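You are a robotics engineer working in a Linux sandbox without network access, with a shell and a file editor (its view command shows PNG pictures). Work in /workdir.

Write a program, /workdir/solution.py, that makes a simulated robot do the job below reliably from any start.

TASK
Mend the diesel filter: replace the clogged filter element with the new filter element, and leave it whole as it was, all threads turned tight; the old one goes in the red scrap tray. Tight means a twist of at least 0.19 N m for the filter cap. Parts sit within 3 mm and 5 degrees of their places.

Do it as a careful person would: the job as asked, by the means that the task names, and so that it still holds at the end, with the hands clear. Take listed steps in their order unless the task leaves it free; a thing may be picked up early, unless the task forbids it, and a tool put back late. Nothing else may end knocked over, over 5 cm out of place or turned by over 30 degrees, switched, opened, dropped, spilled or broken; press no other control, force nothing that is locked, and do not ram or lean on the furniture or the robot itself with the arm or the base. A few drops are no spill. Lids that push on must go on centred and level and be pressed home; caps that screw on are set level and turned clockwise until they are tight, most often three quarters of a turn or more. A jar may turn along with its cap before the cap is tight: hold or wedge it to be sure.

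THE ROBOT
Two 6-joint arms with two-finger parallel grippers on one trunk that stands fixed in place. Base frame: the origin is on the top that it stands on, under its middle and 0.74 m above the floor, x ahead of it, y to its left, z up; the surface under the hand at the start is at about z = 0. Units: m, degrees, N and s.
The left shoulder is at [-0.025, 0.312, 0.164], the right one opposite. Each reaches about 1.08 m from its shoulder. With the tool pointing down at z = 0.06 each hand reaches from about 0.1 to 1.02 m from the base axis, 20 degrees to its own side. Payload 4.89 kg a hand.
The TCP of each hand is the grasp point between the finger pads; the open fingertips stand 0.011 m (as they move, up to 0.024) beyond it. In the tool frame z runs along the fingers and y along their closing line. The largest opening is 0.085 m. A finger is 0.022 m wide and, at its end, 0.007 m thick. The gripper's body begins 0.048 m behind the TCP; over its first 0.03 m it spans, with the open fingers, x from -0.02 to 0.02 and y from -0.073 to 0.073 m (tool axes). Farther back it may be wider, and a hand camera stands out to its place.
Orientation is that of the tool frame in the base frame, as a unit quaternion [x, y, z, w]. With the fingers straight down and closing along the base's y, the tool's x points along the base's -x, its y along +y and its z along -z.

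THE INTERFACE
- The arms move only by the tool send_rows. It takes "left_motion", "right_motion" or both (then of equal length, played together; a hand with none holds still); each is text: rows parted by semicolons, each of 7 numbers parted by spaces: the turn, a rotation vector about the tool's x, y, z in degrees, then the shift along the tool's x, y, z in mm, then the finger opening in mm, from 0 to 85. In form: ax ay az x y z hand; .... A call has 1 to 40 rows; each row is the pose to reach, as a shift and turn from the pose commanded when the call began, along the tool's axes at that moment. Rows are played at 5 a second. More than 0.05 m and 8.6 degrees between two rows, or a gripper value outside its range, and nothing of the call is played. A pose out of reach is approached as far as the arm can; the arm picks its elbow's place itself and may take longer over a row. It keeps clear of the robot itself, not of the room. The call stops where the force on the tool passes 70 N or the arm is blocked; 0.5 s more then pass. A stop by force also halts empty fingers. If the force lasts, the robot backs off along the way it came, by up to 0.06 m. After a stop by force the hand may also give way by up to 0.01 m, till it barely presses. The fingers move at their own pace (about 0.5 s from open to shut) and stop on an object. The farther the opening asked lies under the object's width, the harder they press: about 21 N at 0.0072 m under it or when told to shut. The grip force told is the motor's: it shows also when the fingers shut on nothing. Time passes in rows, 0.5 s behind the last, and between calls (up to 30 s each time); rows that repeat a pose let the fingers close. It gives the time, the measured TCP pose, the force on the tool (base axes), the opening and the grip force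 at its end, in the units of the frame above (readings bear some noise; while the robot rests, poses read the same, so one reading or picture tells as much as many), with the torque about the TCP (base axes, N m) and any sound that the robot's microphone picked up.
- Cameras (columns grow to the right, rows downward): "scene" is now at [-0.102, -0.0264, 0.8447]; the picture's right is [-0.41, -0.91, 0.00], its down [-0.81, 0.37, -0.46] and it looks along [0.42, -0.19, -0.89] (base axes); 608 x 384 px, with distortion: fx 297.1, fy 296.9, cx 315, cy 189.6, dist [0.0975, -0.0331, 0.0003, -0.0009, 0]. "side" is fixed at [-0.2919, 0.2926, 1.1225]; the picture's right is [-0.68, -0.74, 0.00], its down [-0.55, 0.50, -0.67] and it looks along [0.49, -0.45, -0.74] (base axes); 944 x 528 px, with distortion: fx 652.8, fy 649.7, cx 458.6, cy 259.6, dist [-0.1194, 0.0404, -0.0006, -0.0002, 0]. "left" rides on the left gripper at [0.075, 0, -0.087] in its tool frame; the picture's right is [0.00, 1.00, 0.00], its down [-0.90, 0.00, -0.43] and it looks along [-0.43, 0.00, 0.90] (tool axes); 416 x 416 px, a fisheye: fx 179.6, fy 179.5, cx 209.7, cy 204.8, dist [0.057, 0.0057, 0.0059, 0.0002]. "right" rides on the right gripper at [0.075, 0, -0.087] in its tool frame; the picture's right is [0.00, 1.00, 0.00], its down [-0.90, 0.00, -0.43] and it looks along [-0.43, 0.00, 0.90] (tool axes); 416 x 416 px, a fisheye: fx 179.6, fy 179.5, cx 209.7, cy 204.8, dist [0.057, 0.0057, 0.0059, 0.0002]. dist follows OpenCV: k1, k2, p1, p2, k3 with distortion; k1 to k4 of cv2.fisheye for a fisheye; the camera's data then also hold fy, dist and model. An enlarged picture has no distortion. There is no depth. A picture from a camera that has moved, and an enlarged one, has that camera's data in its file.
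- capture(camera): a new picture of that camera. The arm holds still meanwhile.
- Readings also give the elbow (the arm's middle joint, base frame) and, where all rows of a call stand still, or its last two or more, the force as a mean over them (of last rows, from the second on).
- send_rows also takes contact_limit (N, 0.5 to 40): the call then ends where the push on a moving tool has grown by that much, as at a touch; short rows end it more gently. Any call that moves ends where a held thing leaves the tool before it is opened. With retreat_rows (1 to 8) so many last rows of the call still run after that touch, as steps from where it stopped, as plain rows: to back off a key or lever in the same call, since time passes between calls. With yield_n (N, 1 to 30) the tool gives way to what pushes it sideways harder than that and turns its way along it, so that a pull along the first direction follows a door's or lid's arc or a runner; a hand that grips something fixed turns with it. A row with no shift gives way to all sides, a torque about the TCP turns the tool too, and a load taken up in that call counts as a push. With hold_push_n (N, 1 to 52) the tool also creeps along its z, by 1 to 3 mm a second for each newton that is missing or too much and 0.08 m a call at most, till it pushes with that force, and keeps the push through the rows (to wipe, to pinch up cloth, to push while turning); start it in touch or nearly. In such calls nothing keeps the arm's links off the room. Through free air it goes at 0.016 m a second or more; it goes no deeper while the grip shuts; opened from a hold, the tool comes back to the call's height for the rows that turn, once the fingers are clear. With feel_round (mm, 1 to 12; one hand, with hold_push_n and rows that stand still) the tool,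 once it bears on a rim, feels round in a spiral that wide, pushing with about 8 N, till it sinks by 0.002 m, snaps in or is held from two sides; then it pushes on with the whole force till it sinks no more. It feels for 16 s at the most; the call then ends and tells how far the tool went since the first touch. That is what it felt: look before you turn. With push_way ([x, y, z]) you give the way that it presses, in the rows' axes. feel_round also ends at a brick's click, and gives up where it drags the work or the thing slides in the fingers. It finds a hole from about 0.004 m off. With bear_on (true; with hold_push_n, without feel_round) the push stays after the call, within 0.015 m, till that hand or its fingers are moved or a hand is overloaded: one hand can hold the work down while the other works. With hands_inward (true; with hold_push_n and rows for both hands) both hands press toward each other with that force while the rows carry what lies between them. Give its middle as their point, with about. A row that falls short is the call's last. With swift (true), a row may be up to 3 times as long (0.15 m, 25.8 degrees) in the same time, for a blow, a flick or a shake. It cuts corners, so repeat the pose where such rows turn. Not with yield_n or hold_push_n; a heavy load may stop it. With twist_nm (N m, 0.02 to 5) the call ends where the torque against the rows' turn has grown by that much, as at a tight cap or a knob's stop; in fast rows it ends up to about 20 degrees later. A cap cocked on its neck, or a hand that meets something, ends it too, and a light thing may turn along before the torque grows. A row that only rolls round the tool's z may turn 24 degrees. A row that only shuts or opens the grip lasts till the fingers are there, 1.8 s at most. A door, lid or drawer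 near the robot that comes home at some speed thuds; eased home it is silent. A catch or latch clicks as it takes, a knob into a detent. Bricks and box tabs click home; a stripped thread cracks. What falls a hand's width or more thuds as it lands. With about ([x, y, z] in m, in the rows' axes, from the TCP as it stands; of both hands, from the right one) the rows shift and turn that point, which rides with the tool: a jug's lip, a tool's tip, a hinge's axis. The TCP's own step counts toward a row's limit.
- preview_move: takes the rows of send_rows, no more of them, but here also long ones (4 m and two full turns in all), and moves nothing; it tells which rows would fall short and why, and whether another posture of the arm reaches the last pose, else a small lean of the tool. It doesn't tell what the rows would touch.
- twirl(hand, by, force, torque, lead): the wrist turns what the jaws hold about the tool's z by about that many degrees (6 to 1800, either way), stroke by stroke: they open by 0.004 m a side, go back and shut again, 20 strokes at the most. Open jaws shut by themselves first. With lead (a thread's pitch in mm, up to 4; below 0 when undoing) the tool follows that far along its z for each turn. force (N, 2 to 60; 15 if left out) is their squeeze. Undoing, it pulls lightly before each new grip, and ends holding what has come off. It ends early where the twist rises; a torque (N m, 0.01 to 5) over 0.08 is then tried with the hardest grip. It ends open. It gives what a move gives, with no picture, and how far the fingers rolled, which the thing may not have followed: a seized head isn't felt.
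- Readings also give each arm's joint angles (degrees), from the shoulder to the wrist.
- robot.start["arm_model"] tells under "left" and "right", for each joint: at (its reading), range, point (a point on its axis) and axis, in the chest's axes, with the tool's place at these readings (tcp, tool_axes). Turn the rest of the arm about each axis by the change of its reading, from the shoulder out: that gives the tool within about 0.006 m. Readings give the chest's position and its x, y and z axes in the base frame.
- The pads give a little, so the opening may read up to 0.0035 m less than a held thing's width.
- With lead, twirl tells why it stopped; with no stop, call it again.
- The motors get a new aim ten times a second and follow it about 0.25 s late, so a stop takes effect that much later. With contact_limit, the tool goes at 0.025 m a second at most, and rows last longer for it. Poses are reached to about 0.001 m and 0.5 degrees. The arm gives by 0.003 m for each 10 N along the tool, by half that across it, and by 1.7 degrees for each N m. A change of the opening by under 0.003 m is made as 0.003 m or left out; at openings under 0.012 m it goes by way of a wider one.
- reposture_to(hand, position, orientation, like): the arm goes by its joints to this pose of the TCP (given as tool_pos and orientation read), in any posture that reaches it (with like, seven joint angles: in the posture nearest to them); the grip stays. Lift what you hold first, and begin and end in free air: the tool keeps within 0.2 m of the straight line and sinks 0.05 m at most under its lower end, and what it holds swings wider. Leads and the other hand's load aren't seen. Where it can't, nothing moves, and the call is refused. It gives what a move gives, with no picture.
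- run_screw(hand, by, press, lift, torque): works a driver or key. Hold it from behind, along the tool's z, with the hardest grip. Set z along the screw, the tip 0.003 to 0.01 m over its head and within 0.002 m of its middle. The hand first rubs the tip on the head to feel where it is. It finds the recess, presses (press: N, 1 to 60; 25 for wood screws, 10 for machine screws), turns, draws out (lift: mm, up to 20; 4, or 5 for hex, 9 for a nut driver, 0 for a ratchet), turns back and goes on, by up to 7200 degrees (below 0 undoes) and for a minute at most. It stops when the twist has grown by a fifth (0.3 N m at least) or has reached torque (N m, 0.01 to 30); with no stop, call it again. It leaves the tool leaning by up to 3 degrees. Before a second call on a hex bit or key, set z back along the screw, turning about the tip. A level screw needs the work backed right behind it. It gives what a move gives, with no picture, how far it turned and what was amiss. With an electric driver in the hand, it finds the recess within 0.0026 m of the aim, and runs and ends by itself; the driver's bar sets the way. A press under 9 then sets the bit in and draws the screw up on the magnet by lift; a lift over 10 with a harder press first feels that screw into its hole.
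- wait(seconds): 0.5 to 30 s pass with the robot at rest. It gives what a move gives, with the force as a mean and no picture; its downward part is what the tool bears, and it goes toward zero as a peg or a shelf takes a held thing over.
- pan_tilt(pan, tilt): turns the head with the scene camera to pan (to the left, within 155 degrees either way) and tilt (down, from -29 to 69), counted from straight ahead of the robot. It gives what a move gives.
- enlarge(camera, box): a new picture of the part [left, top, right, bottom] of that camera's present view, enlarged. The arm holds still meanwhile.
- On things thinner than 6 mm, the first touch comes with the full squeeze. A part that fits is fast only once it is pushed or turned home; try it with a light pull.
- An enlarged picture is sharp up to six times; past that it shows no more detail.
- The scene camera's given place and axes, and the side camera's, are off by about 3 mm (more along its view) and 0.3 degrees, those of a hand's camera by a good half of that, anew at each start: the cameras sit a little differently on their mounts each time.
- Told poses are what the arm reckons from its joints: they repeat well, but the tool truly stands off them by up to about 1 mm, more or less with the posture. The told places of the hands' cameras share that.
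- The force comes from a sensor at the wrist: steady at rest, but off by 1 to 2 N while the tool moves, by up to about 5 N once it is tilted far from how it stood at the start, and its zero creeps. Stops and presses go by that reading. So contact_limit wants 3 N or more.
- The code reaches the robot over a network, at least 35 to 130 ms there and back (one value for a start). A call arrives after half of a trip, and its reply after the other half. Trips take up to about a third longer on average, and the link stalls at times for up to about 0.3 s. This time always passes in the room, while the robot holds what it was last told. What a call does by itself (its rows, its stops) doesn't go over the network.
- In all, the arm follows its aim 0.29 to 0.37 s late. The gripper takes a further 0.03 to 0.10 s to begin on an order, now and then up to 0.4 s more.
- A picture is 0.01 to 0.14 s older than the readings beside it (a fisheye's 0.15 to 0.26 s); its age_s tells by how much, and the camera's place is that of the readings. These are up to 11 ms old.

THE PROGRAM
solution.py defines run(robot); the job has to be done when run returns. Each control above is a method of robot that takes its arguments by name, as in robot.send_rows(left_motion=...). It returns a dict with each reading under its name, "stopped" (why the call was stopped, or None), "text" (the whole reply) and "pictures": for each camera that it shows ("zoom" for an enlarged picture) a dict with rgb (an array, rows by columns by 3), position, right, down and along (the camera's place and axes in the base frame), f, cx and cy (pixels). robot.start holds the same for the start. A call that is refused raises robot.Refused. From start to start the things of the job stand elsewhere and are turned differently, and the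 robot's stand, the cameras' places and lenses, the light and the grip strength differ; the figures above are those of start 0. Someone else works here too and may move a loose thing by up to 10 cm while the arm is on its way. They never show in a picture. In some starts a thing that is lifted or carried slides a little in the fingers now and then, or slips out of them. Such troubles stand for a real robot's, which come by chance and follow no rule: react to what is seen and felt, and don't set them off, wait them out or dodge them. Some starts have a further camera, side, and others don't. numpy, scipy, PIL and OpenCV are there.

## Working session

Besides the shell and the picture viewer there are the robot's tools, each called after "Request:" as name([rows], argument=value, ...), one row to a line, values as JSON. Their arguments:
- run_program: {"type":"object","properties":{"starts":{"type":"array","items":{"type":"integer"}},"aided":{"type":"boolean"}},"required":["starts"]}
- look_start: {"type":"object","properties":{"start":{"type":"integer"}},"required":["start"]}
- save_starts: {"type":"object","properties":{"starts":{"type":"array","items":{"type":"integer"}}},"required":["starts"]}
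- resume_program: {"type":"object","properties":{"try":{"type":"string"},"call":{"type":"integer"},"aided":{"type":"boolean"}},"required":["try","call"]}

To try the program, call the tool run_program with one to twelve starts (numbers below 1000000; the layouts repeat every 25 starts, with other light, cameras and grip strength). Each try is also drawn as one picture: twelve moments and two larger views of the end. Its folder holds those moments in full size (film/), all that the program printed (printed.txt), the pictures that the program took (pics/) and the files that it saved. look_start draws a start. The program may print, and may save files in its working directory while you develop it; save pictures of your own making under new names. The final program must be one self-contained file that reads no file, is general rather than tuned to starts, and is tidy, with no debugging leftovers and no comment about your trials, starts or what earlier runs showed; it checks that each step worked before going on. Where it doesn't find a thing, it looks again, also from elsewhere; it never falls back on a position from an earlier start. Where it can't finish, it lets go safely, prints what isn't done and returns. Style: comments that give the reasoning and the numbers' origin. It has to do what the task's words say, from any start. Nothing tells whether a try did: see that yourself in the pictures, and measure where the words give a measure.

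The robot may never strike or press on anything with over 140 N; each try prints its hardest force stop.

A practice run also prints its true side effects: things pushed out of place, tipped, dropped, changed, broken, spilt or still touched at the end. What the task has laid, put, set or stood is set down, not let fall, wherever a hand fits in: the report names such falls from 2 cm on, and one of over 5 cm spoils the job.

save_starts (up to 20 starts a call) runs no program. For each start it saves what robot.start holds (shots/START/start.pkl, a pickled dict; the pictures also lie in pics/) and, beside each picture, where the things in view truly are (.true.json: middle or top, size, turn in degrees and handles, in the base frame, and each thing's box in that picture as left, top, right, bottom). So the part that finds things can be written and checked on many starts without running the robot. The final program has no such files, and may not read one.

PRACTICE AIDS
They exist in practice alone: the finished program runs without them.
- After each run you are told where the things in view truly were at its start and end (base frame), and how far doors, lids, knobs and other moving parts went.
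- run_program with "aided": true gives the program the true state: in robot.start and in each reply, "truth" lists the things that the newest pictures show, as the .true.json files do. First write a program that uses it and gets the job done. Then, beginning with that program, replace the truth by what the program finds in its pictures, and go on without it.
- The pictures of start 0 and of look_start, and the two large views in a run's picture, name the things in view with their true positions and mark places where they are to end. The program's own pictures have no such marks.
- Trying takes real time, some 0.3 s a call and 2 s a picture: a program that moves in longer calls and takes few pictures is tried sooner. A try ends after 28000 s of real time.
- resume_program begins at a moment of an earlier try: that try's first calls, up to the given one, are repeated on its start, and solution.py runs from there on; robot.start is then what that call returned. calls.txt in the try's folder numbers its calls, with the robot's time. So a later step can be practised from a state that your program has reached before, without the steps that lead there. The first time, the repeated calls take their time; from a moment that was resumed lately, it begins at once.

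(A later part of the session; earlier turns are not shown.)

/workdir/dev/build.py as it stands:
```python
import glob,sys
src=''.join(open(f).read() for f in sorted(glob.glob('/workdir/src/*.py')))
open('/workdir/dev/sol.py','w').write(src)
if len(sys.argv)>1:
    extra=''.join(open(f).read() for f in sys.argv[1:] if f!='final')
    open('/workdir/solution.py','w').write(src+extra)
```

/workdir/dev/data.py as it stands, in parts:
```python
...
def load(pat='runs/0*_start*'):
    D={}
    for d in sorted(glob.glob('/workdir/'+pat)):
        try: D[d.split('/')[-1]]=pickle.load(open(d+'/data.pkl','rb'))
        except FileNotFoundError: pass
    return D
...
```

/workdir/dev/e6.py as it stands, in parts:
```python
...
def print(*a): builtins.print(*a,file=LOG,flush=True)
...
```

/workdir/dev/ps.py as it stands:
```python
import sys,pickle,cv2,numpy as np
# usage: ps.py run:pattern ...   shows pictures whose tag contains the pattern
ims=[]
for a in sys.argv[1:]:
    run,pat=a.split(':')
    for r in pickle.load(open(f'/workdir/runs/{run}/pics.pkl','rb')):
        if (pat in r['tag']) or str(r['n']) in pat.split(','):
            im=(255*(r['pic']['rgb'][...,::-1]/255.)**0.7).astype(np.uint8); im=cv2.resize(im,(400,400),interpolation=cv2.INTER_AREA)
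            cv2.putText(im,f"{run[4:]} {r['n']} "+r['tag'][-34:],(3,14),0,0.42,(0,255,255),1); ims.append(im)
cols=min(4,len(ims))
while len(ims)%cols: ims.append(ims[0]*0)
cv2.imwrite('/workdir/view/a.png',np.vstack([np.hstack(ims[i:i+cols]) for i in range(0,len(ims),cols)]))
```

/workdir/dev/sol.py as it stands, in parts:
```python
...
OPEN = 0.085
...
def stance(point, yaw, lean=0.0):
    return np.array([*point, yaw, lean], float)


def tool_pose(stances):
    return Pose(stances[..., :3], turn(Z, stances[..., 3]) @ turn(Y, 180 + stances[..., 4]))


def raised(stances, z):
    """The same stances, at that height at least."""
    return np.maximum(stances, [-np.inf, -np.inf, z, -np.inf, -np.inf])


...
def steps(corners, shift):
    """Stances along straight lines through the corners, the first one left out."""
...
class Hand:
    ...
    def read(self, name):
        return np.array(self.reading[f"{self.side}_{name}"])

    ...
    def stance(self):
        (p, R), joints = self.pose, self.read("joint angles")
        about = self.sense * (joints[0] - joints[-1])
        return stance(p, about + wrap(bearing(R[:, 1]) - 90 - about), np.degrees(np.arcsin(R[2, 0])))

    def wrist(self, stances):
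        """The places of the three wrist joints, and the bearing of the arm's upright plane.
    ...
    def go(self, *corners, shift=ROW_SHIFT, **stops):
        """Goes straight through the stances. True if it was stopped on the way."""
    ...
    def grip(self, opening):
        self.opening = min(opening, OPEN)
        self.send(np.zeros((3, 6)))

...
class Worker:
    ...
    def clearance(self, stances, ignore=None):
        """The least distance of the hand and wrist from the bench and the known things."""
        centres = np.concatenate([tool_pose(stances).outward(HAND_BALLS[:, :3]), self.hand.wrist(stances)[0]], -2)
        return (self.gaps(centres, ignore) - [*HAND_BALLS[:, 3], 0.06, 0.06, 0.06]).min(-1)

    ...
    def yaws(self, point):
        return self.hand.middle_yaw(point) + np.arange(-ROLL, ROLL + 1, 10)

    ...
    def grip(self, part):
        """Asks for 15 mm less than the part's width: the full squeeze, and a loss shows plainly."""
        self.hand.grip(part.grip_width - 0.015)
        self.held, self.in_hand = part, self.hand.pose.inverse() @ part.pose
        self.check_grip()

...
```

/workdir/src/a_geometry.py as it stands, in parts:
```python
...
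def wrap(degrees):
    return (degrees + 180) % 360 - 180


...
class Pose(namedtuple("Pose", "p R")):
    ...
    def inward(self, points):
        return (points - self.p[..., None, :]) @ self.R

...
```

```bash
cd /workdir && ls runs/017_start1/film runs/017_start14/film | head -40; cat > dev/r5.py <<'EOF'
from rep import *
st=pickle.load(open('/workdir/shots/13/start.pkl','rb'))
class Rb: start=st
w=Worker(Rb())
for p in ([.125,-.093],[.089,-.033],[.142,-.037],[.06,-.18],[.12,-.18]):
    for lean in (0,-8,-15,-25):
        S=np.array([stance([*p,.081],y,lean) for y in w.yaws(np.array([*p,.081]))]); c=w.clearance(S); k=np.argmax(c)
        print(p,lean,'best yaw %.0f room %.3f'%(S[k,3],c[k]),w.hand.wrist(S[k])[0].round(3).tolist())
EOF
cd dev; python3 r5.py; grep -n "preview\|lean" e6.py | head -30
```

```text
runs/017_start1/film:
00_0s.png
01_16s.png
02_46s.png
03_58s.png
04_71s.png
05_84s.png
06_105s.png
07_118s.png
08_132s.png
09_148s.png
10_175s.png
11_190s.png

runs/017_start14/film:
00_0s.png
01_29s.png
02_47s.png
03_73s.png
04_93s.png
05_116s.png
06_138s.png
07_163s.png
08_195s.png
09_245s.png
10_288s.png
11_336s.png
[0.125, -0.093] 0 best yaw -218 room 0.007 [[0.125, -0.093, 0.323], [0.087, -0.0, 0.323], [0.211, 0.05, 0.323]]
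[0.125, -0.093] -8 best yaw -188 room 0.035 [[0.158, -0.098, 0.321], [0.115, -0.008, 0.328], [0.236, 0.05, 0.328]]
[0.125, -0.093] -15 best yaw -198 room 0.059 [[0.185, -0.112, 0.315], [0.139, -0.025, 0.333], [0.258, 0.037, 0.333]]
[0.125, -0.093] -25 best yaw -218 room 0.066 [[0.206, -0.156, 0.3], [0.164, -0.074, 0.339], [0.283, -0.012, 0.339]]
[0.089, -0.033] 0 best yaw -159 room -0.011 [[0.089, -0.033, 0.323], [0.053, 0.06, 0.323], [0.179, 0.108, 0.323]]
[0.089, -0.033] -8 best yaw -179 room 0.009 [[0.123, -0.033, 0.321], [0.081, 0.058, 0.326], [0.202, 0.115, 0.326]]
[0.089, -0.033] -15 best yaw -199 room 0.025 [[0.148, -0.054, 0.315], [0.104, 0.034, 0.334], [0.224, 0.094, 0.334]]
[0.089, -0.033] -25 best yaw -209 room 0.029 [[0.178, -0.083, 0.3], [0.134, -0.001, 0.337], [0.252, 0.063, 0.337]]
[0.142, -0.037] 0 best yaw -143 room 0.021 [[0.142, -0.037, 0.323], [0.097, 0.052, 0.323], [0.216, 0.113, 0.323]]
[0.142, -0.037] -8 best yaw -163 room 0.048 [[0.174, -0.027, 0.321], [0.122, 0.058, 0.324], [0.237, 0.128, 0.324]]
[0.142, -0.037] -15 best yaw -193 room 0.066 [[0.203, -0.051, 0.315], [0.15, 0.032, 0.334], [0.263, 0.104, 0.334]]
[0.142, -0.037] -25 best yaw -193 room 0.066 [[0.242, -0.06, 0.3], [0.186, 0.016, 0.333], [0.295, 0.095, 0.333]]
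[0.06, -0.18] 0 best yaw -227 room 0.000 [[0.06, -0.18, 0.323], [0.038, -0.083, 0.323], [0.168, -0.053, 0.323]]
[0.06, -0.18] -8 best yaw -227 room 0.032 [[0.083, -0.205, 0.321], [0.058, -0.109, 0.333], [0.188, -0.075, 0.333]]
[0.06, -0.18] -15 best yaw -227 room 0.061 [[0.103, -0.226, 0.315], [0.076, -0.132, 0.338], [0.205, -0.096, 0.338]]
[0.06, -0.18] -25 best yaw -217 room 0.066 [[0.142, -0.242, 0.3], [0.112, -0.153, 0.336], [0.239, -0.11, 0.336]]
[0.12, -0.18] 0 best yaw -221 room 0.031 [[0.12, -0.18, 0.323], [0.088, -0.085, 0.323], [0.215, -0.043, 0.323]]
[0.12, -0.18] -8 best yaw -221 room 0.064 [[0.145, -0.202, 0.321], [0.111, -0.109, 0.333], [0.237, -0.063, 0.333]]
[0.12, -0.18] -15 best yaw -221 room 0.066 [[0.167, -0.221, 0.315], [0.132, -0.131, 0.338], [0.256, -0.082, 0.338]]
[0.12, -0.18] -25 best yaw -221 room 0.066 [[0.197, -0.248, 0.3], [0.161, -0.163, 0.339], [0.284, -0.111, 0.339]]
```

View /workdir/runs/017_start14/film.png

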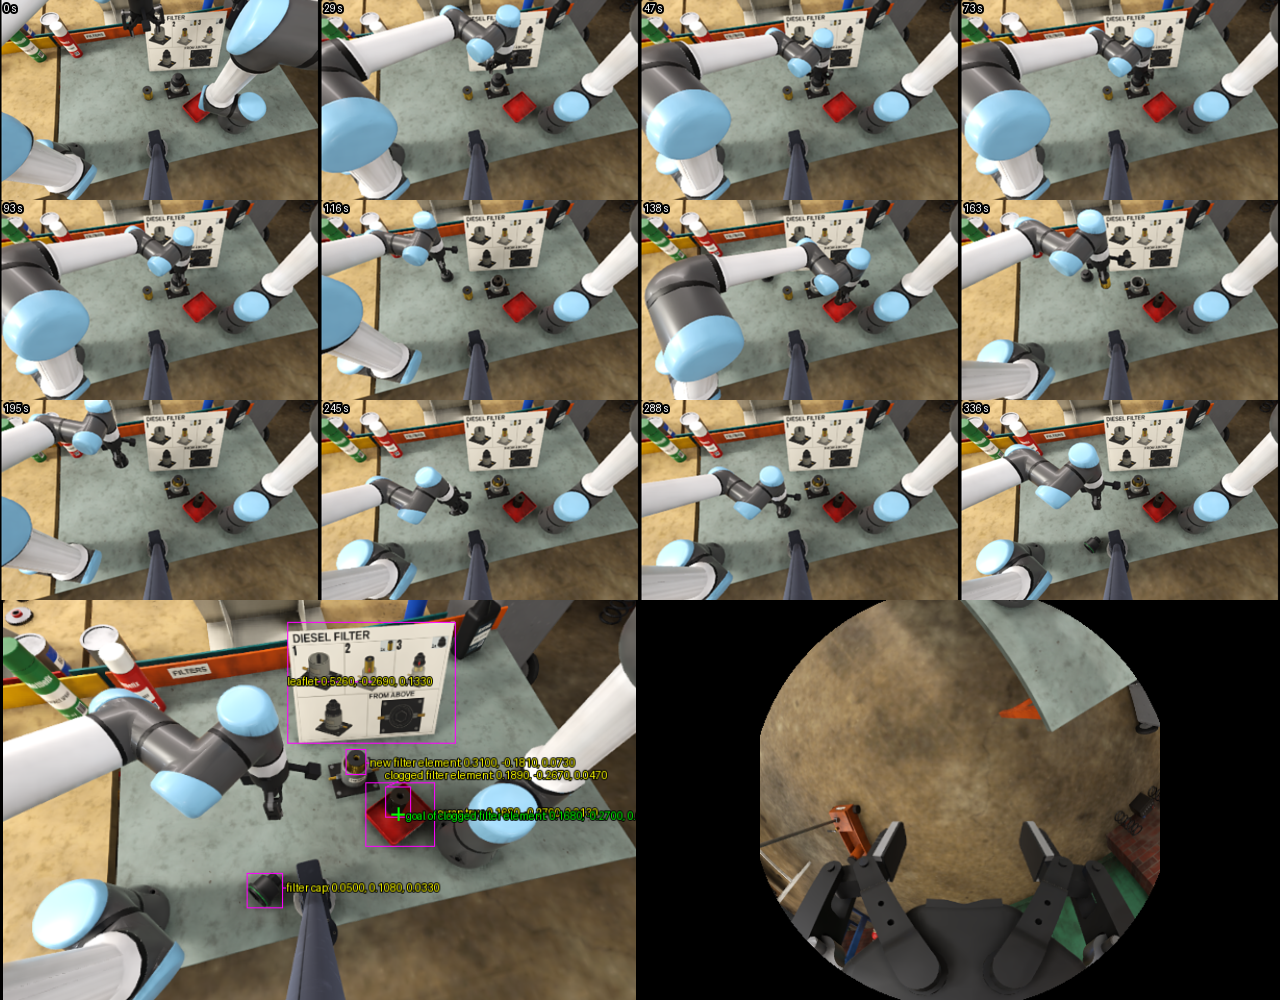

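```bash
cd /workdir && grep -n -i "new" runs/009_start5/printed.txt runs/009_start5/log.txt 2>/dev/null | cut -c1-230 | head -14; cat > dev/x2.py <<'EOF'

def _run(robot):
    h=Hand.__new__(Hand); h.robot=robot; h.side='left'; h.reading=robot.start; h.opening=0.047; h.sense=-1; h.base=np.array([-0.025,0.312,0.164])
    h.go(raised(h.stance,0.181),shift=0.015)
    print(h.reading['text'][:400].replace('\n',' | '))
    for k in range(14):
        o=robot.capture(camera='left'); t=TRUTH['filter cap']; print(o['clock'] if 'clock' in o else '',t['centre'],t['tilt'],t['yaw'])
        if k>6: robot.wait(seconds=0.5)
    h.opening=OPEN; h.go(raised(h.stance,0.2))
    for p,yaw,lean in (([.089,-.033],-159,0),([.089,-.033],-179,-8),([.06,-.033],-179,-8),([.06,-.05],-179,0),([.03,-.1],-179,0),([.05,.108],0,0),([.05,.108],180,-20),([.0,.12],0,0),([.1,.2],0,0),([.13,.3],0,0),([.15,.3],0,0)):
        path=steps([h.stance,stance([.25,p[1],.2],yaw,lean),stance([*p,.2],yaw,lean),stance([*p,.081],yaw,lean)],0.05)
        path=path[np.linspace(0,len(path)-1,8).astype(int)]
        here,there=h.pose,tool_pose(path[-1:])
        rows=np.hstack([Rotation.from_matrix(here.R.T@there.R).as_rotvec(degrees=True),here.inward(there.p)*1000])
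        try: o=robot.preview_move(left_motion='; '.join(' '.join('%.2f'%x for x in r)+' 85' for r in rows)); print(p,yaw,lean,o['text'][:330].replace('\n',' | '))
        except robot.Refused as e: print(e)
EOF
python3 dev/build.py dev/harness.py dev/x2.py; python3 - <<'EOF'
import pickle
st=pickle.load(open('/workdir/shots/13/start.pkl','rb')); print(st['arm_model']['left'])
EOF
```

```text
runs/009_start5/printed.txt:18:at new t 125.3 p [ 0.0893 -0.0334  0.0806] ypr [159.9   0.6  -0.1] F [0.1, -0.4, 0.8] M [0.05, 0.01, 0.04] w 0.0851 gf 0.0 j7 -130.8 | None []
runs/009_start5/printed.txt:19:   held new filter element t 127.2 rel [-0.9 -0.1 37.8] tilt 0 c [0.089, -0.033, 0.043] w 0.0496 gf 31.6  
runs/009_start5/printed.txt:20:   held new filter element t 129.3 rel [-1.  -0.5 38.1] tilt 0 c [0.089, -0.032, 0.146] w 0.0496 gf 32.0  
runs/009_start5/printed.txt:21:   held new filter element t 132.8 rel [ 0.2 -0.3 37.8] tilt 1 c [0.31, -0.08, 0.146] w 0.0496 gf 31.3  
runs/009_start5/printed.txt:22:   held new filter element t 136.4 rel [-0.1  0.7 38.4] tilt 0 c [0.31, -0.079, 0.14] w 0.0496 gf 31.8  
runs/009_start5/printed.txt:23:   held new filter element t 141.1 rel [-0.3  0.5 38. ] tilt 0 c [0.311, -0.08, 0.073] w 0.0496 gf 31.4 stopped in row 20 (left hand): the force on the tool changed by as much as was asked; the comma
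{'at': [38.01, 4.11, 0.0, 81.71, 85.95, 90.0, 38.04], 'range': [[-170.0, 170.0], [-95.0, 112.0], [0.0, 0.0], [2.0, 164.0], [-66.0, 273.0], [-170.0, 170.0], [-175.0, 175.0]], 'point': [[0.06, 0.42, 0.0], [-0.025, 0.3113, 0.0], [-0.025, 0.3113, 0.0], [0.0797, 0.3957, 0.4239], [0.3877, 0.155, 0.4525], [0.3095, 0.0549, 0.4525], [0.3885, -0.0068, 0.3527]], 'axis': [[0.0, 0.0, -1.0], [0.6158, 0.7879, 0.0], [0.0, 0.0, 0.0], [0.6158, 0.7879, 0.0], [-0.6158, -0.7879, 0.0], [0.7879, -0.6158, 0.0022], [-0.0017, 0.0014, 1.0]], 'slides': [False, False, False, False, False, False, False], 'tcp': [0.3887, -0.007, 0.2107], 'tool_axes': [[-1.0, -0.0006, -0.0017], [-0.0006, 1.0, -0.0014], [0.0017, -0.0014, -1.0]]}
```

Request:
resume_program(try="017_start1", call=92, aided=true)

```text
start 1: the program ran to its end; ended at 195 s after 34 calls; force stops 0; side effects: none; picture: runs/018_start1/film.png
truly, at the start (base frame, m): new filter element middle [0.249, 0.074, 0.043], turned -17.0 degrees; filter cap middle [0.31, -0.08, 0.111], turned -90.0 degrees; red scrap tray top [0.424, -0.291, 0.004], turned -100.0 degrees; leaflet middle [0.617, -0.003, 0.133], turned -88.0 degrees; scrap tray middle [0.424, -0.291, 0.013], turned -100.0 degrees; sealed diesel additive bottle middle [0.7, -0.58, 0.11], turned -70.0 degrees; silicone can middle [0.88, -0.45, 0.108], turned 69.0 degrees
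truly, at the end (base frame, m): new filter element middle [0.31, -0.081, 0.073], turned -16.0 degrees; filter cap middle [-0.024, -0.157, 0.033], turned 22.0 degrees; clogged filter element middle [0.424, -0.294, 0.047], turned -93.0 degrees; red scrap tray top [0.424, -0.291, 0.004], turned -100.0 degrees; scrap tray middle [0.424, -0.291, 0.013], turned -100.0 degrees
ientation: [0.946, 0.324, 0.001, 0.00
 [-0.022, -0.108, 0.033] 110 63.0
 [-0.025, -0.118, 0.033] 114 63.0
 [-0.023, -0.127, 0.033] 123 60.0
 [-0.027, -0.136, 0.033] 118 59.0
 [-0.027, -0.144, 0.033] 120 51.0
 [-0.023, -0.15, 0.033] 125 36.0
 [-0.027, -0.154, 0.033] 118 35.0
 [-0.026, -0.155, 0.033] 120 29.0
 [-0.024, -0.157, 0.033] 121 22.0
 [-0.024, -0.157, 0.033] 121 22.0
 [-0.024, -0.157, 0.033] 121 22.0
 [-0.024, -0.157, 0.033] 121 22.0
 [-0.024, -0.157, 0.033] 121 22.0
 [-0.024, -0.157, 0.033] 121 22.0
[0.089, -0.033] -159 0 left hand would fall short: row 1 (row 1: joint 6 at its end (1 is at the shoulder); short by 0.15 m and 97.0 degrees; another posture of the arm reaches the last pose)
[0.089, -0.033] -179 -8 left hand would fall short: row 1 (row 1: joint 6 at its end (1 is at the shoulder); short by 0.14 m and 76.0 degrees; another posture of the arm reaches the last pose)
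[0.06, -0.033] -179 -8 left hand would fall short: row 1 (row 1: joint 6 at its end (1 is at the shoulder); short by 0.147 m and 77.0 degrees; another posture of the arm reaches the last pose)
[0.06, -0.05] -179 0 left hand would fall short: row 1 (row 1: joint 6 at its end (1 is at the shoulder); short by 0.14 m and 78.0 degrees; another posture of the arm reaches the last pose)
[0.03, -0.1] -179 0 left hand would fall short: row 1 (row 1: joint 6 at its end (1 is at the shoulder); short by 0.129 m and 79.0 degrees; another posture of the arm reaches the last pose)
[0.05, 0.108] 0 0 left hand would fall short: row 1 (row 1: the arm would meet the robot's body; short by 0.105 m and 25.0 degrees; another posture of the arm reaches the last pose)
[0.05, 0.108] 180 -20 left hand would fall short: row 1 (row 1: joint 6 at its end (1 is at the shoulder); short by 0.228 m and 74.0 degrees; another posture of the arm reaches the last pose)
[0.0, 0.12] 0 0 left hand would fall short: row 1 (row 1: the arm would meet the robot's body; short by 0.132 m and 30.0 degrees; another posture of the arm reaches the last pose)
[0.1, 0.2] 0 0 every row is in reach
[0.13, 0.3] 0 0 left hand would fall short: row 1 (row 1: the arm would meet the robot's body; short by 0.071 m and 11.0 degrees; no clear posture reaches the last pose from here)
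[0.15, 0.3] 0 0 left hand would fall short: row 1 (row 1: the arm would meet the robot's body; short by 0.07 m and 11.0 degrees; no clear posture reaches the last pose from here; it does with the tool turned by [21.0, 21.0, 0.0] degrees about the base axes)
```

```bash
cd /workdir && head -c 900 runs/018_start1/printed.txt; cat > dev/x2.py <<'EOF'

def _run(robot):
    h=Hand.__new__(Hand); h.robot=robot; h.side='left'; h.reading=robot.start; h.opening=0.085; h.sense=-1; h.base=np.array([0.06,0.42,0.164])
    h.grip(0.058); print(h.read('grasp_force'),h.read('gripper_width'))
    h.go(raised(h.stance,0.181),shift=0.015)
    print(h.reading['text'].replace('\n',' | '))
    for k in range(3):
        o=robot.capture(camera='left'); t=TRUTH['filter cap']; print(t['centre'],t['tilt'],t['yaw'])
        robot.wait(seconds=1)
EOF
python3 dev/build.py dev/harness.py dev/x2.py
```

```text
clock: 184.2 | left_tool_pos: [0.1198, -0.1797, 0.1408] | left_orientation: [-0.631, 0.776, 0.0, 0.004] | left_force: [-0.1, -0.2, 0.6] | left_moment: [0.02, -0.04, -0.02] | left_gripper_width: 0.0472 | left_grasp_force: 0.1 | left_joint angles: [71.6, 19.4, 0.0, 98.3, 117.6, 90.4, 149.9] | left_elbow: [0.0979, 0.2839, 0.565] | right_tool_pos: [-0.3074, -0.7281, 0.3789] | right_orientation: [0.946, 0.324, 0.001, 0.00
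 [-0.022, -0.108, 0.033] 110 63.0
 [-0.025, -0.118, 0.033] 114 63.0
 [-0.023, -0.127, 0.033] 123 60.0
 [-0.027, -0.136, 0.033] 118 59.0
 [-0.027, -0.144, 0.033] 120 51.0
 [-0.023, -0.15, 0.033] 125 36.0
 [-0.027, -0.154, 0.033] 118 35.0
 [-0.026, -0.155, 0.033] 120 29.0
 [-0.024, -0.157, 0.033] 121 22.0
 [-0.024, -0.157, 0.033] 121 22.0
 [-0.024, -0.157, 0.033] 121 22.0
 [-0.024, -0.157, 0.033] 121 22.0
 [-0.024, -0.157, 0.033] 121 22.0
 [-0.024, -0.157, 0.033] 121 22.0
[0.0
```

Request:
resume_program(try="017_start1", call=91, aided=true)

```text
start 1: the program ran to its end; ended at 189 s after 8 calls; force stops 0; side effects: df cap on the floor; picture: runs/019_start1/film.png
truly, at the start (base frame, m): new filter element middle [0.249, 0.074, 0.043], turned -17.0 degrees; filter cap middle [0.31, -0.08, 0.111], turned -90.0 degrees; red scrap tray top [0.424, -0.291, 0.004], turned -100.0 degrees; leaflet middle [0.617, -0.003, 0.133], turned -88.0 degrees; scrap tray middle [0.424, -0.291, 0.013], turned -100.0 degrees; sealed diesel additive bottle middle [0.7, -0.58, 0.11], turned -70.0 degrees; silicone can middle [0.88, -0.45, 0.108], turned 69.0 degrees
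truly, at the end (base frame, m): new filter element middle [0.31, -0.081, 0.073], turned -16.0 degrees; filter cap middle [-0.178, 0.273, -0.707], turned -50.0 degrees; clogged filter element middle [0.424, -0.294, 0.047], turned -93.0 degrees; red scrap tray top [0.424, -0.291, 0.004], turned -100.0 degrees; scrap tray middle [0.424, -0.291, 0.013], turned -100.0 degrees
17.7 0.0616
clock: 184.4 | left_tool_pos: [0.1198, -0.1796, 0.1404] | left_orientation: [-0.631, 0.776, -0.002, 0.004] | left_force: [-0.4, 0.3, 0.6] | left_moment: [-0.05, -0.05, -0.01] | left_gripper_width: 0.0569 | left_grasp_force: 0.0 | left_joint angles: [71.6, 19.3, 0.0, 98.4, 117.8, 90.4, 149.9] | left_elbow: [0.0981, 0.2841, 0.5651] | right_tool_pos: [-0.3074, -0.7282, 0.3788] | right_orientation: [0.946, 0.324, 0.001, 0.003] | right_force: [0.8, -0.5, -0.2] | right_moment: [0.07, 0.11, -0.01] | right_gripper_width: 0.0851 | right_grasp_force: 0.1 | right_joint angles: [-156.4, -4.1, 0.0, 89.2, 85.1, 89.6, -14.2] | right_elbow: [0.0899, -0.4143, 0.5881] | left joints allow a turn about the tool's z of: [320.0, -20.0] | chest position: [0.0001, -0.0001, 0.164] | chest axes: [[1.0, 0.0, 0.0], [0.0, 1.0, 0.0], [0.0, 0.0, 1.0]] | head pan, tilt: [-14.7, 62.0] | stopped in row 8 (left hand): the held thing left the tool; the commanded pose is now the measured one
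[-0.043, -0.142, 0.032] 125 140.0
[-0.437, 0.326, -0.696] 117 82.0
[-0.447, 0.076, -0.707] 101 140.0
```

Request:
resume_program(try="017_start14", call=158, aided=true)

```text
start 14: the program ran to its end; ended at 336 s after 8 calls; force stops 0; side effects: none; picture: runs/020_start14/film.png
truly, at the start (base frame, m): new filter element middle [0.298, -0.009, 0.043], turned 109.0 degrees; filter cap middle [0.31, -0.18, 0.111], turned -90.0 degrees; red scrap tray top [0.168, -0.27, 0.004], turned -65.0 degrees; sealed diesel additive bottle middle [0.7, -0.68, 0.11], turned -70.0 degrees; leaflet middle [0.526, -0.269, 0.133], turned -99.0 degrees; silicone can middle [0.88, -0.55, 0.108], turned 69.0 degrees
truly, at the end (base frame, m): new filter element middle [0.31, -0.181, 0.073], turned 109.0 degrees; filter cap middle [0.075, 0.05, 0.034], turned 133.0 degrees; clogged filter element middle [0.189, -0.267, 0.047], turned -109.0 degrees; red scrap tray top [0.168, -0.27, 0.004], turned -65.0 degrees; scrap tray middle [0.168, -0.27, 0.013], turned -65.0 degrees; leaflet middle [0.526, -0.269, 0.133], turned -99.0 degrees
16.5 0.0621
clock: 330.3 | left_tool_pos: [0.2102, 0.0306, 0.1513] | left_orientation: [-0.64, 0.768, 0.0, -0.001] | left_force: [0.4, 0.2, 0.0] | left_moment: [-0.02, 0.05, -0.01] | left_gripper_width: 0.0579 | left_grasp_force: 0.1 | left_joint angles: [50.2, -6.2, 0.0, 125.8, 119.6, 89.9, 129.7] | left_elbow: [0.0252, 0.451, 0.5871] | right_tool_pos: [-0.3069, -0.7276, 0.382] | right_orientation: [0.887, 0.461, -0.004, 0.0] | right_force: [-0.1, -0.6, -0.2] | right_moment: [0.09, -0.02, -0.02] | right_gripper_width: 0.0852 | right_grasp_force: 0.0 | right_joint angles: [-156.3, -4.4, 0.0, 89.2, 85.2, 90.0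, -31.2] | right_elbow: [0.0919, -0.4129, 0.588] | left joints allow a turn about the tool's z of: [300.0, -40.0] | chest position: [-0.0001, -0.0001, 0.164] | chest axes: [[1.0, 0.0, 0.0], [0.0, 1.0, 0.0], [0.0, 0.0, 1.0]] | head pan, tilt: [-13.5, 65.9] | stopped in row 9 (left hand): the held thing left the tool; the commanded pose is now the measured one
[0.084, 0.048, 0.036] 165 132.0
[0.075, 0.05, 0.034] 180 133.0
[0.075, 0.05, 0.034] 180 133.0
```

```bash
cd /workdir && python3 - <<'EOF'
import pickle
for d in ('018_start1','020_start14'):
    r=pickle.load(open(f'runs/{d}/pics.pkl','rb'))[-1]
    print([t for t in r['truth'] if 'cap' in t['name']])
EOF
python3 dev/ps.py 018_start1:21 020_start14:7; cat > dev/x2.py <<'EOF'

def _run(robot):
    o=robot.preview_move(left_motion='0 0 0 0 0 -10 85'); print({k:v for k,v in o.items() if k!='truth'})
    o=robot.preview_move(left_motion='0 0 0 0 0 -10 85; 0 0 0 0 0 -1000 85'); print({k:v for k,v in o.items() if k!='truth'})
    o=robot.preview_move(left_motion='0 0 100 0 0 -10 85; 0 0 -160 0 0 -10 85; 0 0 -80 0 0 -10 85'); print(o['text'])
    o=robot.preview_move(left_motion='0 0 100 0 0 -10 85; 0 0 200 0 0 -10 85; 0 0 280 0 0 -10 85'); print(o['text'])
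    o=robot.preview_move(left_motion='; '.join('0 0 %d 0 0 -10 85'%wrap(a) for a in range(10,290,10))); print(o['text'])
EOF
python3 dev/build.py dev/harness.py dev/x2.py
```

```text
[{'name': 'filter cap', 'centre': [-0.024, -0.157, 0.033], 'size': [0.074, 0.074, 0.067], 'yaw': 22.0, 'tilt': 121, 'foot_top_z': [-0.018, 0.083]}]
[{'name': 'filter cap', 'centre': [0.075, 0.05, 0.034], 'size': [0.074, 0.074, 0.067], 'yaw': 133.0, 'tilt': 180, 'foot_top_z': [0.0, 0.067]}]
```

Request:
resume_program(try="017_start14", call=158, aided=true)

```text
start 14: the program ran to its end; ended at 327 s after 5 calls; force stops 0; side effects: none; picture: runs/021_start14/film.png
truly, at the start (base frame, m): new filter element middle [0.298, -0.009, 0.043], turned 109.0 degrees; filter cap middle [0.31, -0.18, 0.111], turned -90.0 degrees; red scrap tray top [0.168, -0.27, 0.004], turned -65.0 degrees; sealed diesel additive bottle middle [0.7, -0.68, 0.11], turned -70.0 degrees; leaflet middle [0.526, -0.269, 0.133], turned -99.0 degrees; silicone can middle [0.88, -0.55, 0.108], turned 69.0 degrees
truly, at the end (base frame, m): new filter element middle [0.31, -0.181, 0.073], turned 109.0 degrees; filter cap middle [0.21, 0.03, 0.034], turned 33.0 degrees; clogged filter element middle [0.189, -0.267, 0.047], turned -109.0 degrees; red scrap tray top [0.168, -0.27, 0.004], turned -65.0 degrees; scrap tray middle [0.168, -0.27, 0.013], turned -65.0 degrees; leaflet middle [0.526, -0.269, 0.133], turned -99.0 degrees
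{'stopped': None, 'text': 'every row is in reach', 'every row is in reach': '', 'pictures': {}}
{'stopped': None, 'text': 'left hand would fall short: row 2 (row 2: joint 3 at its end (1 is at the shoulder); short by 0.355 m and 0.0 degrees; no clear posture reaches the last pose from here)', 'left hand would fall short': 'row 2 (row 2: joint 3 at its end (1 is at the shoulder); short by 0.355 m and 0.0 degrees; no clear posture reaches the last pose from here)', 'pictures': {}}
left hand would fall short: row 2, 3 (row 2: joint 6 at its end (1 is at the shoulder); short by 0.001 m and 114.0 degrees; another posture of the arm reaches the last pose)
every row is in reach
left hand would fall short: row 18, 19, 20, 21, 22, 23, 24, 25, 26, 27, 28 (row 18: joint 6 at its end (1 is at the shoulder); short by 0.002 m and 134.0 degrees; another posture of the arm reaches the last pose)
```

View /workdir/view/a.png

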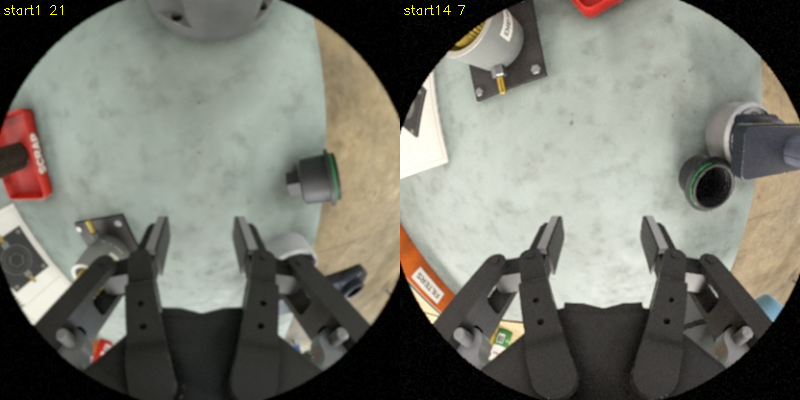

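```bash
cd /workdir && wc -l src/*.py && cat src/a_geometry.py src/b_things.py
```

```text
  138 src/a_geometry.py
  121 src/b_things.py
  206 src/c_vision.py
  128 src/d_hand.py
  308 src/e_bench.py
  213 src/f_job.py
 1114 total
import itertools
from collections import namedtuple
from contextlib import suppress
from dataclasses import dataclass, replace
from functools import cached_property, partial

import cv2
import numpy as np
from scipy.spatial.transform import Rotation
from scipy.stats import qmc

# ---------------------------------------------------------------------------------------------
# Geometry. Lengths in m, angles in degrees, in the base frame unless said otherwise.
# ---------------------------------------------------------------------------------------------

X, Y, Z = np.eye(3)


def unit(v):
    return v / np.maximum(np.linalg.norm(v, axis=-1, keepdims=True), 1e-12)


def turn(axis, degrees):
    return Rotation.from_rotvec(np.multiply.outer(degrees, axis), degrees=True).as_matrix()


def bearing(v):
    return np.degrees(np.arctan2(v[1], v[0]))


def wrap(degrees):
    return (degrees + 180) % 360 - 180


def at(point, z):
    return np.array([point[0], point[1], z])


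def apart(a, b):
    """Distance as seen from above."""
    return np.hypot(a[0] - b[0], a[1] - b[1])


class Pose(namedtuple("Pose", "p R")):
    """A frame's origin and axes; with a leading dimension on both, a stack of frames."""

    def __matmul__(self, inner):
        return Pose(self.p + self.R @ inner.p, self.R @ inner.R)

    def inverse(self):
        return Pose(-self.p @ self.R, self.R.T)

    def outward(self, points):
        return points @ np.swapaxes(self.R, -1, -2) + self.p[..., None, :]

    def inward(self, points):
        return (points - self.p[..., None, :]) @ self.R

    def shifted(self, by):
        return Pose(self.p + by, self.R)

    def pick(self, index):
        return Pose(self.p[index], self.R[index])

    def tilt(self):
        return np.degrees(np.arccos(np.clip(self.R[2, 2], -1, 1)))


def upright(point, yaw=0.0):
    return Pose(np.array(point, float), turn(Z, yaw))


BENCH, BLACK, YELLOW, RED, PAPER, OTHER = range(6)


class Solid(namedtuple("Solid", "round low high colour")):
    """A box, or the cylinder along z that fits in it."""

    def shifted(self, by):
        return self._replace(low=self.low + by, high=self.high + by)

    def entry(self, origin, rays):
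        """How far along each ray the solid begins; infinite where the ray misses it."""
        half = (self.high - self.low) / 2
        origin = origin - self.low - half
        near, far = 0.0, np.inf
        for k in [2] if self.round else [0, 1, 2]:
            slope = np.where(rays[..., k] == 0, 1e-9, rays[..., k])
            middle, span = -origin[..., k] / slope, half[k] / np.abs(slope)
            near, far = np.maximum(near, middle - span), np.minimum(far, middle + span)
        if self.round:
            ox, oy, rx, ry = origin[..., 0], origin[..., 1], rays[..., 0], rays[..., 1]
            square = rx * rx + ry * ry + 1e-12
            middle = -(ox * rx + oy * ry) / square
            span = middle ** 2 - (ox * ox + oy * oy - half[0] ** 2) / square
            span = np.sqrt(np.maximum(span, 0))
            near, far = np.maximum(near, middle - span), np.minimum(far, middle + span)
        return np.where(near < far, near, np.inf)

    def distance(self, points):
        """Distance from the surface, negative inside."""
        half = (self.high - self.low) / 2
        off = np.abs(points - self.low - half)
        if self.round:
            off, half = np.stack([np.hypot(off[..., 0], off[..., 1]), off[..., 2]], -1), half[1:]
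        out = off - half
        return np.linalg.norm(np.maximum(out, 0), axis=-1) + np.minimum(out.max(-1), 0)


def drum(radius, z0, z1, colour):
    return Solid(True, np.array([-radius, -radius, z0]), np.array([radius, radius, z1]), colour)


def block(xs, ys, zs, colour):
    return Solid(False, *np.sort([xs, ys, zs]).T, colour)


def cast(solids, origin, rays):
    """Depth and colour of what each ray meets first."""
    depth = np.full(rays.shape[:-1], np.inf)
    colour = np.full(rays.shape[:-1], BENCH)
    for solid in solids:
        entry = solid.entry(origin, rays)
        colour[entry < depth] = solid.colour
        depth = np.minimum(depth, entry)
    return depth, colour



class Rim(namedtuple("Rim", "radius height corners", defaults=[0])):
    """A sharp edge round the z axis: a circle, or a regular polygon with so many corners."""

    def points(self, angles):
        radius = np.full(len(angles), self.radius)
        if self.corners:
            half = np.pi / self.corners
            radius *= np.cos(half) / np.cos(np.radians(angles) % (2 * half) - half)
        return turn(Z, angles) @ X * radius[:, None] + Z * self.height


# ---------------------------------------------------------------------------------------------
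# The things, each in a frame at the middle of its foot. Their sizes are measured in enlarged
# pictures; the two gripped diameters are also what the fingers read.
# ---------------------------------------------------------------------------------------------

RIM_Z = 0.085                           # the housing's mouth, where the loose cap rests
STANDPIPE_Z = 0.101                     # tip of the pipe that the element slides over
CAP_SEAT_Z = 0.077                      # foot of the cap when screwed home
ELEMENT_SEAT_Z = 0.030                  # foot of an element in the housing
PITCH = 0.0025                          # the cap's thread: 8 mm in a good three turns
TRAY_FLOOR_Z = 0.004
TRAY_INSIDE = np.array([0.07, 0.055])   # half sizes


@dataclass(eq=False)
class Thing:
    name: str
    solids: list
    rests: list = ()          # its poses on the bench, apart from where
    found_at: float = 1.0     # colour fit that shadows and look-alikes stay under
    pose: Pose = None         # where it was last seen

    def __post_init__(self):
        low, high = np.min([s.low for s in self.solids], 0), np.max([s.high for s in self.solids], 0)
        self.middle, self.size = (low + high) / 2, high - low
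        self.radius = np.linalg.norm(np.sort(self.size)[1:]) / 2

    def centre(self, pose=None):
        pose = pose or self.pose
        return pose.p + pose.R @ self.middle

    def cast(self, pose, origin, rays):
        return cast(self.solids, pose.inward(origin[None]), rays @ pose.R)

    def distance(self, points):
        local = self.pose.inward(points)
        return np.min([solid.distance(local) for solid in self.solids], 0)


@dataclass(eq=False)
class Part(Thing):
    """A round thing that the hand carries."""
    fallen: list = ()         # its poses when it lies on its side
    rims: list = ()
    sharp_at: float = 1.0     # edge fit that other round things stay under
    grip_width: float = 0.0
    grip_height: float = 0.0  # of the TCP over its foot
    housing_z: tuple = ()     # lowest and highest place of its foot on the housing
    reversible: bool = False  # both ends are alike

    def spin(self, pose):
        """The turn about its axis that a fit has to cover, if one can be seen."""
        return [pose.R[:, 2] * np.pi / rim.corners for rim in self.rims if rim.corners]


def resting(yaws=(0,), tilt=0.0, foot=(0, 0, 0)):
    return [upright([0, 0, 0], yaw) @ Pose(np.array(foot, float), turn(Y, tilt)) for yaw in yaws]


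def make_element(name, pleats, found_at):
    """The fingers don't fit into the housing beside it and reach 21 mm beyond the TCP, so it is
    held 4 mm under its top: that leaves 5 mm over the housing's mouth when it is seated."""
    r, h, disc, bore = 0.025, 0.085, 0.003, 0.009
    solids = [drum(r, 0, disc, BLACK), drum(r, disc, h - disc, pleats), drum(r, h - disc, h, BLACK)]
    rims = [Rim(r, 0.001), Rim(r, h - disc), Rim(r - 0.0003, h), Rim(bore, h)]   # the discs are bevelled
    return Part(name, solids, resting(), found_at, fallen=resting(range(0, 180, 30), 90, (-h / 2, 0, r)),
                rims=rims, sharp_at=0.71, grip_width=2 * r, grip_height=h - 0.004,
                housing_z=(ELEMENT_SEAT_Z, ELEMENT_SEAT_Z), reversible=True)


def make_cap():
    """It is held by its round dome, which suits any angle, with the fingertips over the flange."""
    flange, dome, nut = Rim(0.0366, 0.008), Rim(0.031, 0.045), Rim(0.0176, 0.067, corners=6)
    solids = [drum(flange.radius, flange.height, 0.012, BLACK), drum(dome.radius, 0, dome.height, BLACK),
              drum(nut.radius, dome.height, nut.height, BLACK)]
    return Part("filter cap", solids, resting(), 0.62, fallen=resting(range(0, 360, 45), 100, (-0.03, 0, 0.038)),
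                rims=[flange, dome, nut], sharp_at=0.65, grip_width=2 * dome.radius, grip_height=0.038,
                housing_z=(CAP_SEAT_Z, RIM_Z))


def make_housing():
    plate = block((-0.055, 0.055), (-0.065, 0.065), (0, 0.008), BLACK)
    pipes = block((-0.005, 0.005), (-0.073, 0.073), (0.023, 0.033), OTHER)
    bowl, standpipe = drum(0.038, 0.008, RIM_Z, OTHER), drum(0.007, RIM_Z, STANDPIPE_Z, OTHER)
    return Thing("filter housing", [plate, pipes, bowl, standpipe], resting(range(0, 180, 45)), 0.68)


def make_tray():
    (x, y), wall, height = TRAY_INSIDE, 0.004, 0.025
    solids = [block((-x, x), (-y, y), (0, TRAY_FLOOR_Z), RED)]
    for side in (-1, 1):
        solids.append(block((side * x, side * (x + wall)), (-y, y), (0, height), RED))
        solids.append(block((-x, x), (side * y, side * (y + wall)), (0, height), RED))
    return Thing("scrap tray", solids, resting(range(0, 180, 45)), 0.5)


def make_leaflet():
    """An A3 card that leans back by 28 degrees; only an obstacle."""
    card = block((0, 0.004), (-0.21, 0.21), (0, 0.297), PAPER)
    return Thing("leaflet", [card], resting(range(-45, 46, 15), 28), 0.38)


def make_trunk(arm_bases):
    """The robot's own parts near the work: the camera mast with its foot, and the arms' bases."""
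    mast = [drum(0.048, 0, 0.08, OTHER), block((-0.1, 0.063), (-0.03, 0.03), (0.08, 0.11), OTHER),
            block((-0.15, 0.02), (-0.025, 0.025), (0.11, 0.8), OTHER)]
    bases = [drum(0.08, 0, 0.24, OTHER).shifted(at(base, 0)) for base in arm_bases]
    return Thing("robot", mast + bases, pose=upright([0, 0, 0]))


def make_gripper(pose, width):
    """What the gripper hides from its own camera, in the tool frame."""
    solids = [block((-0.02, 0.02), (-0.075, 0.075), (-0.13, -0.052), OTHER)]
    tip = 0.024 - 0.012 * (width / 0.085) ** 3   # the fingers reach farther as they shut
    for side in (-1, 1):
        inner = side * (width / 2 - 0.001)
        solids.append(block((-0.012, 0.012), (inner, inner + side * 0.015), (tip - 0.045, tip), OTHER))
        solids.append(block((-0.02, 0.02), (inner, side * 0.075), (-0.05, tip - 0.038), OTHER))
    return Thing("gripper", solids, pose=pose)
```

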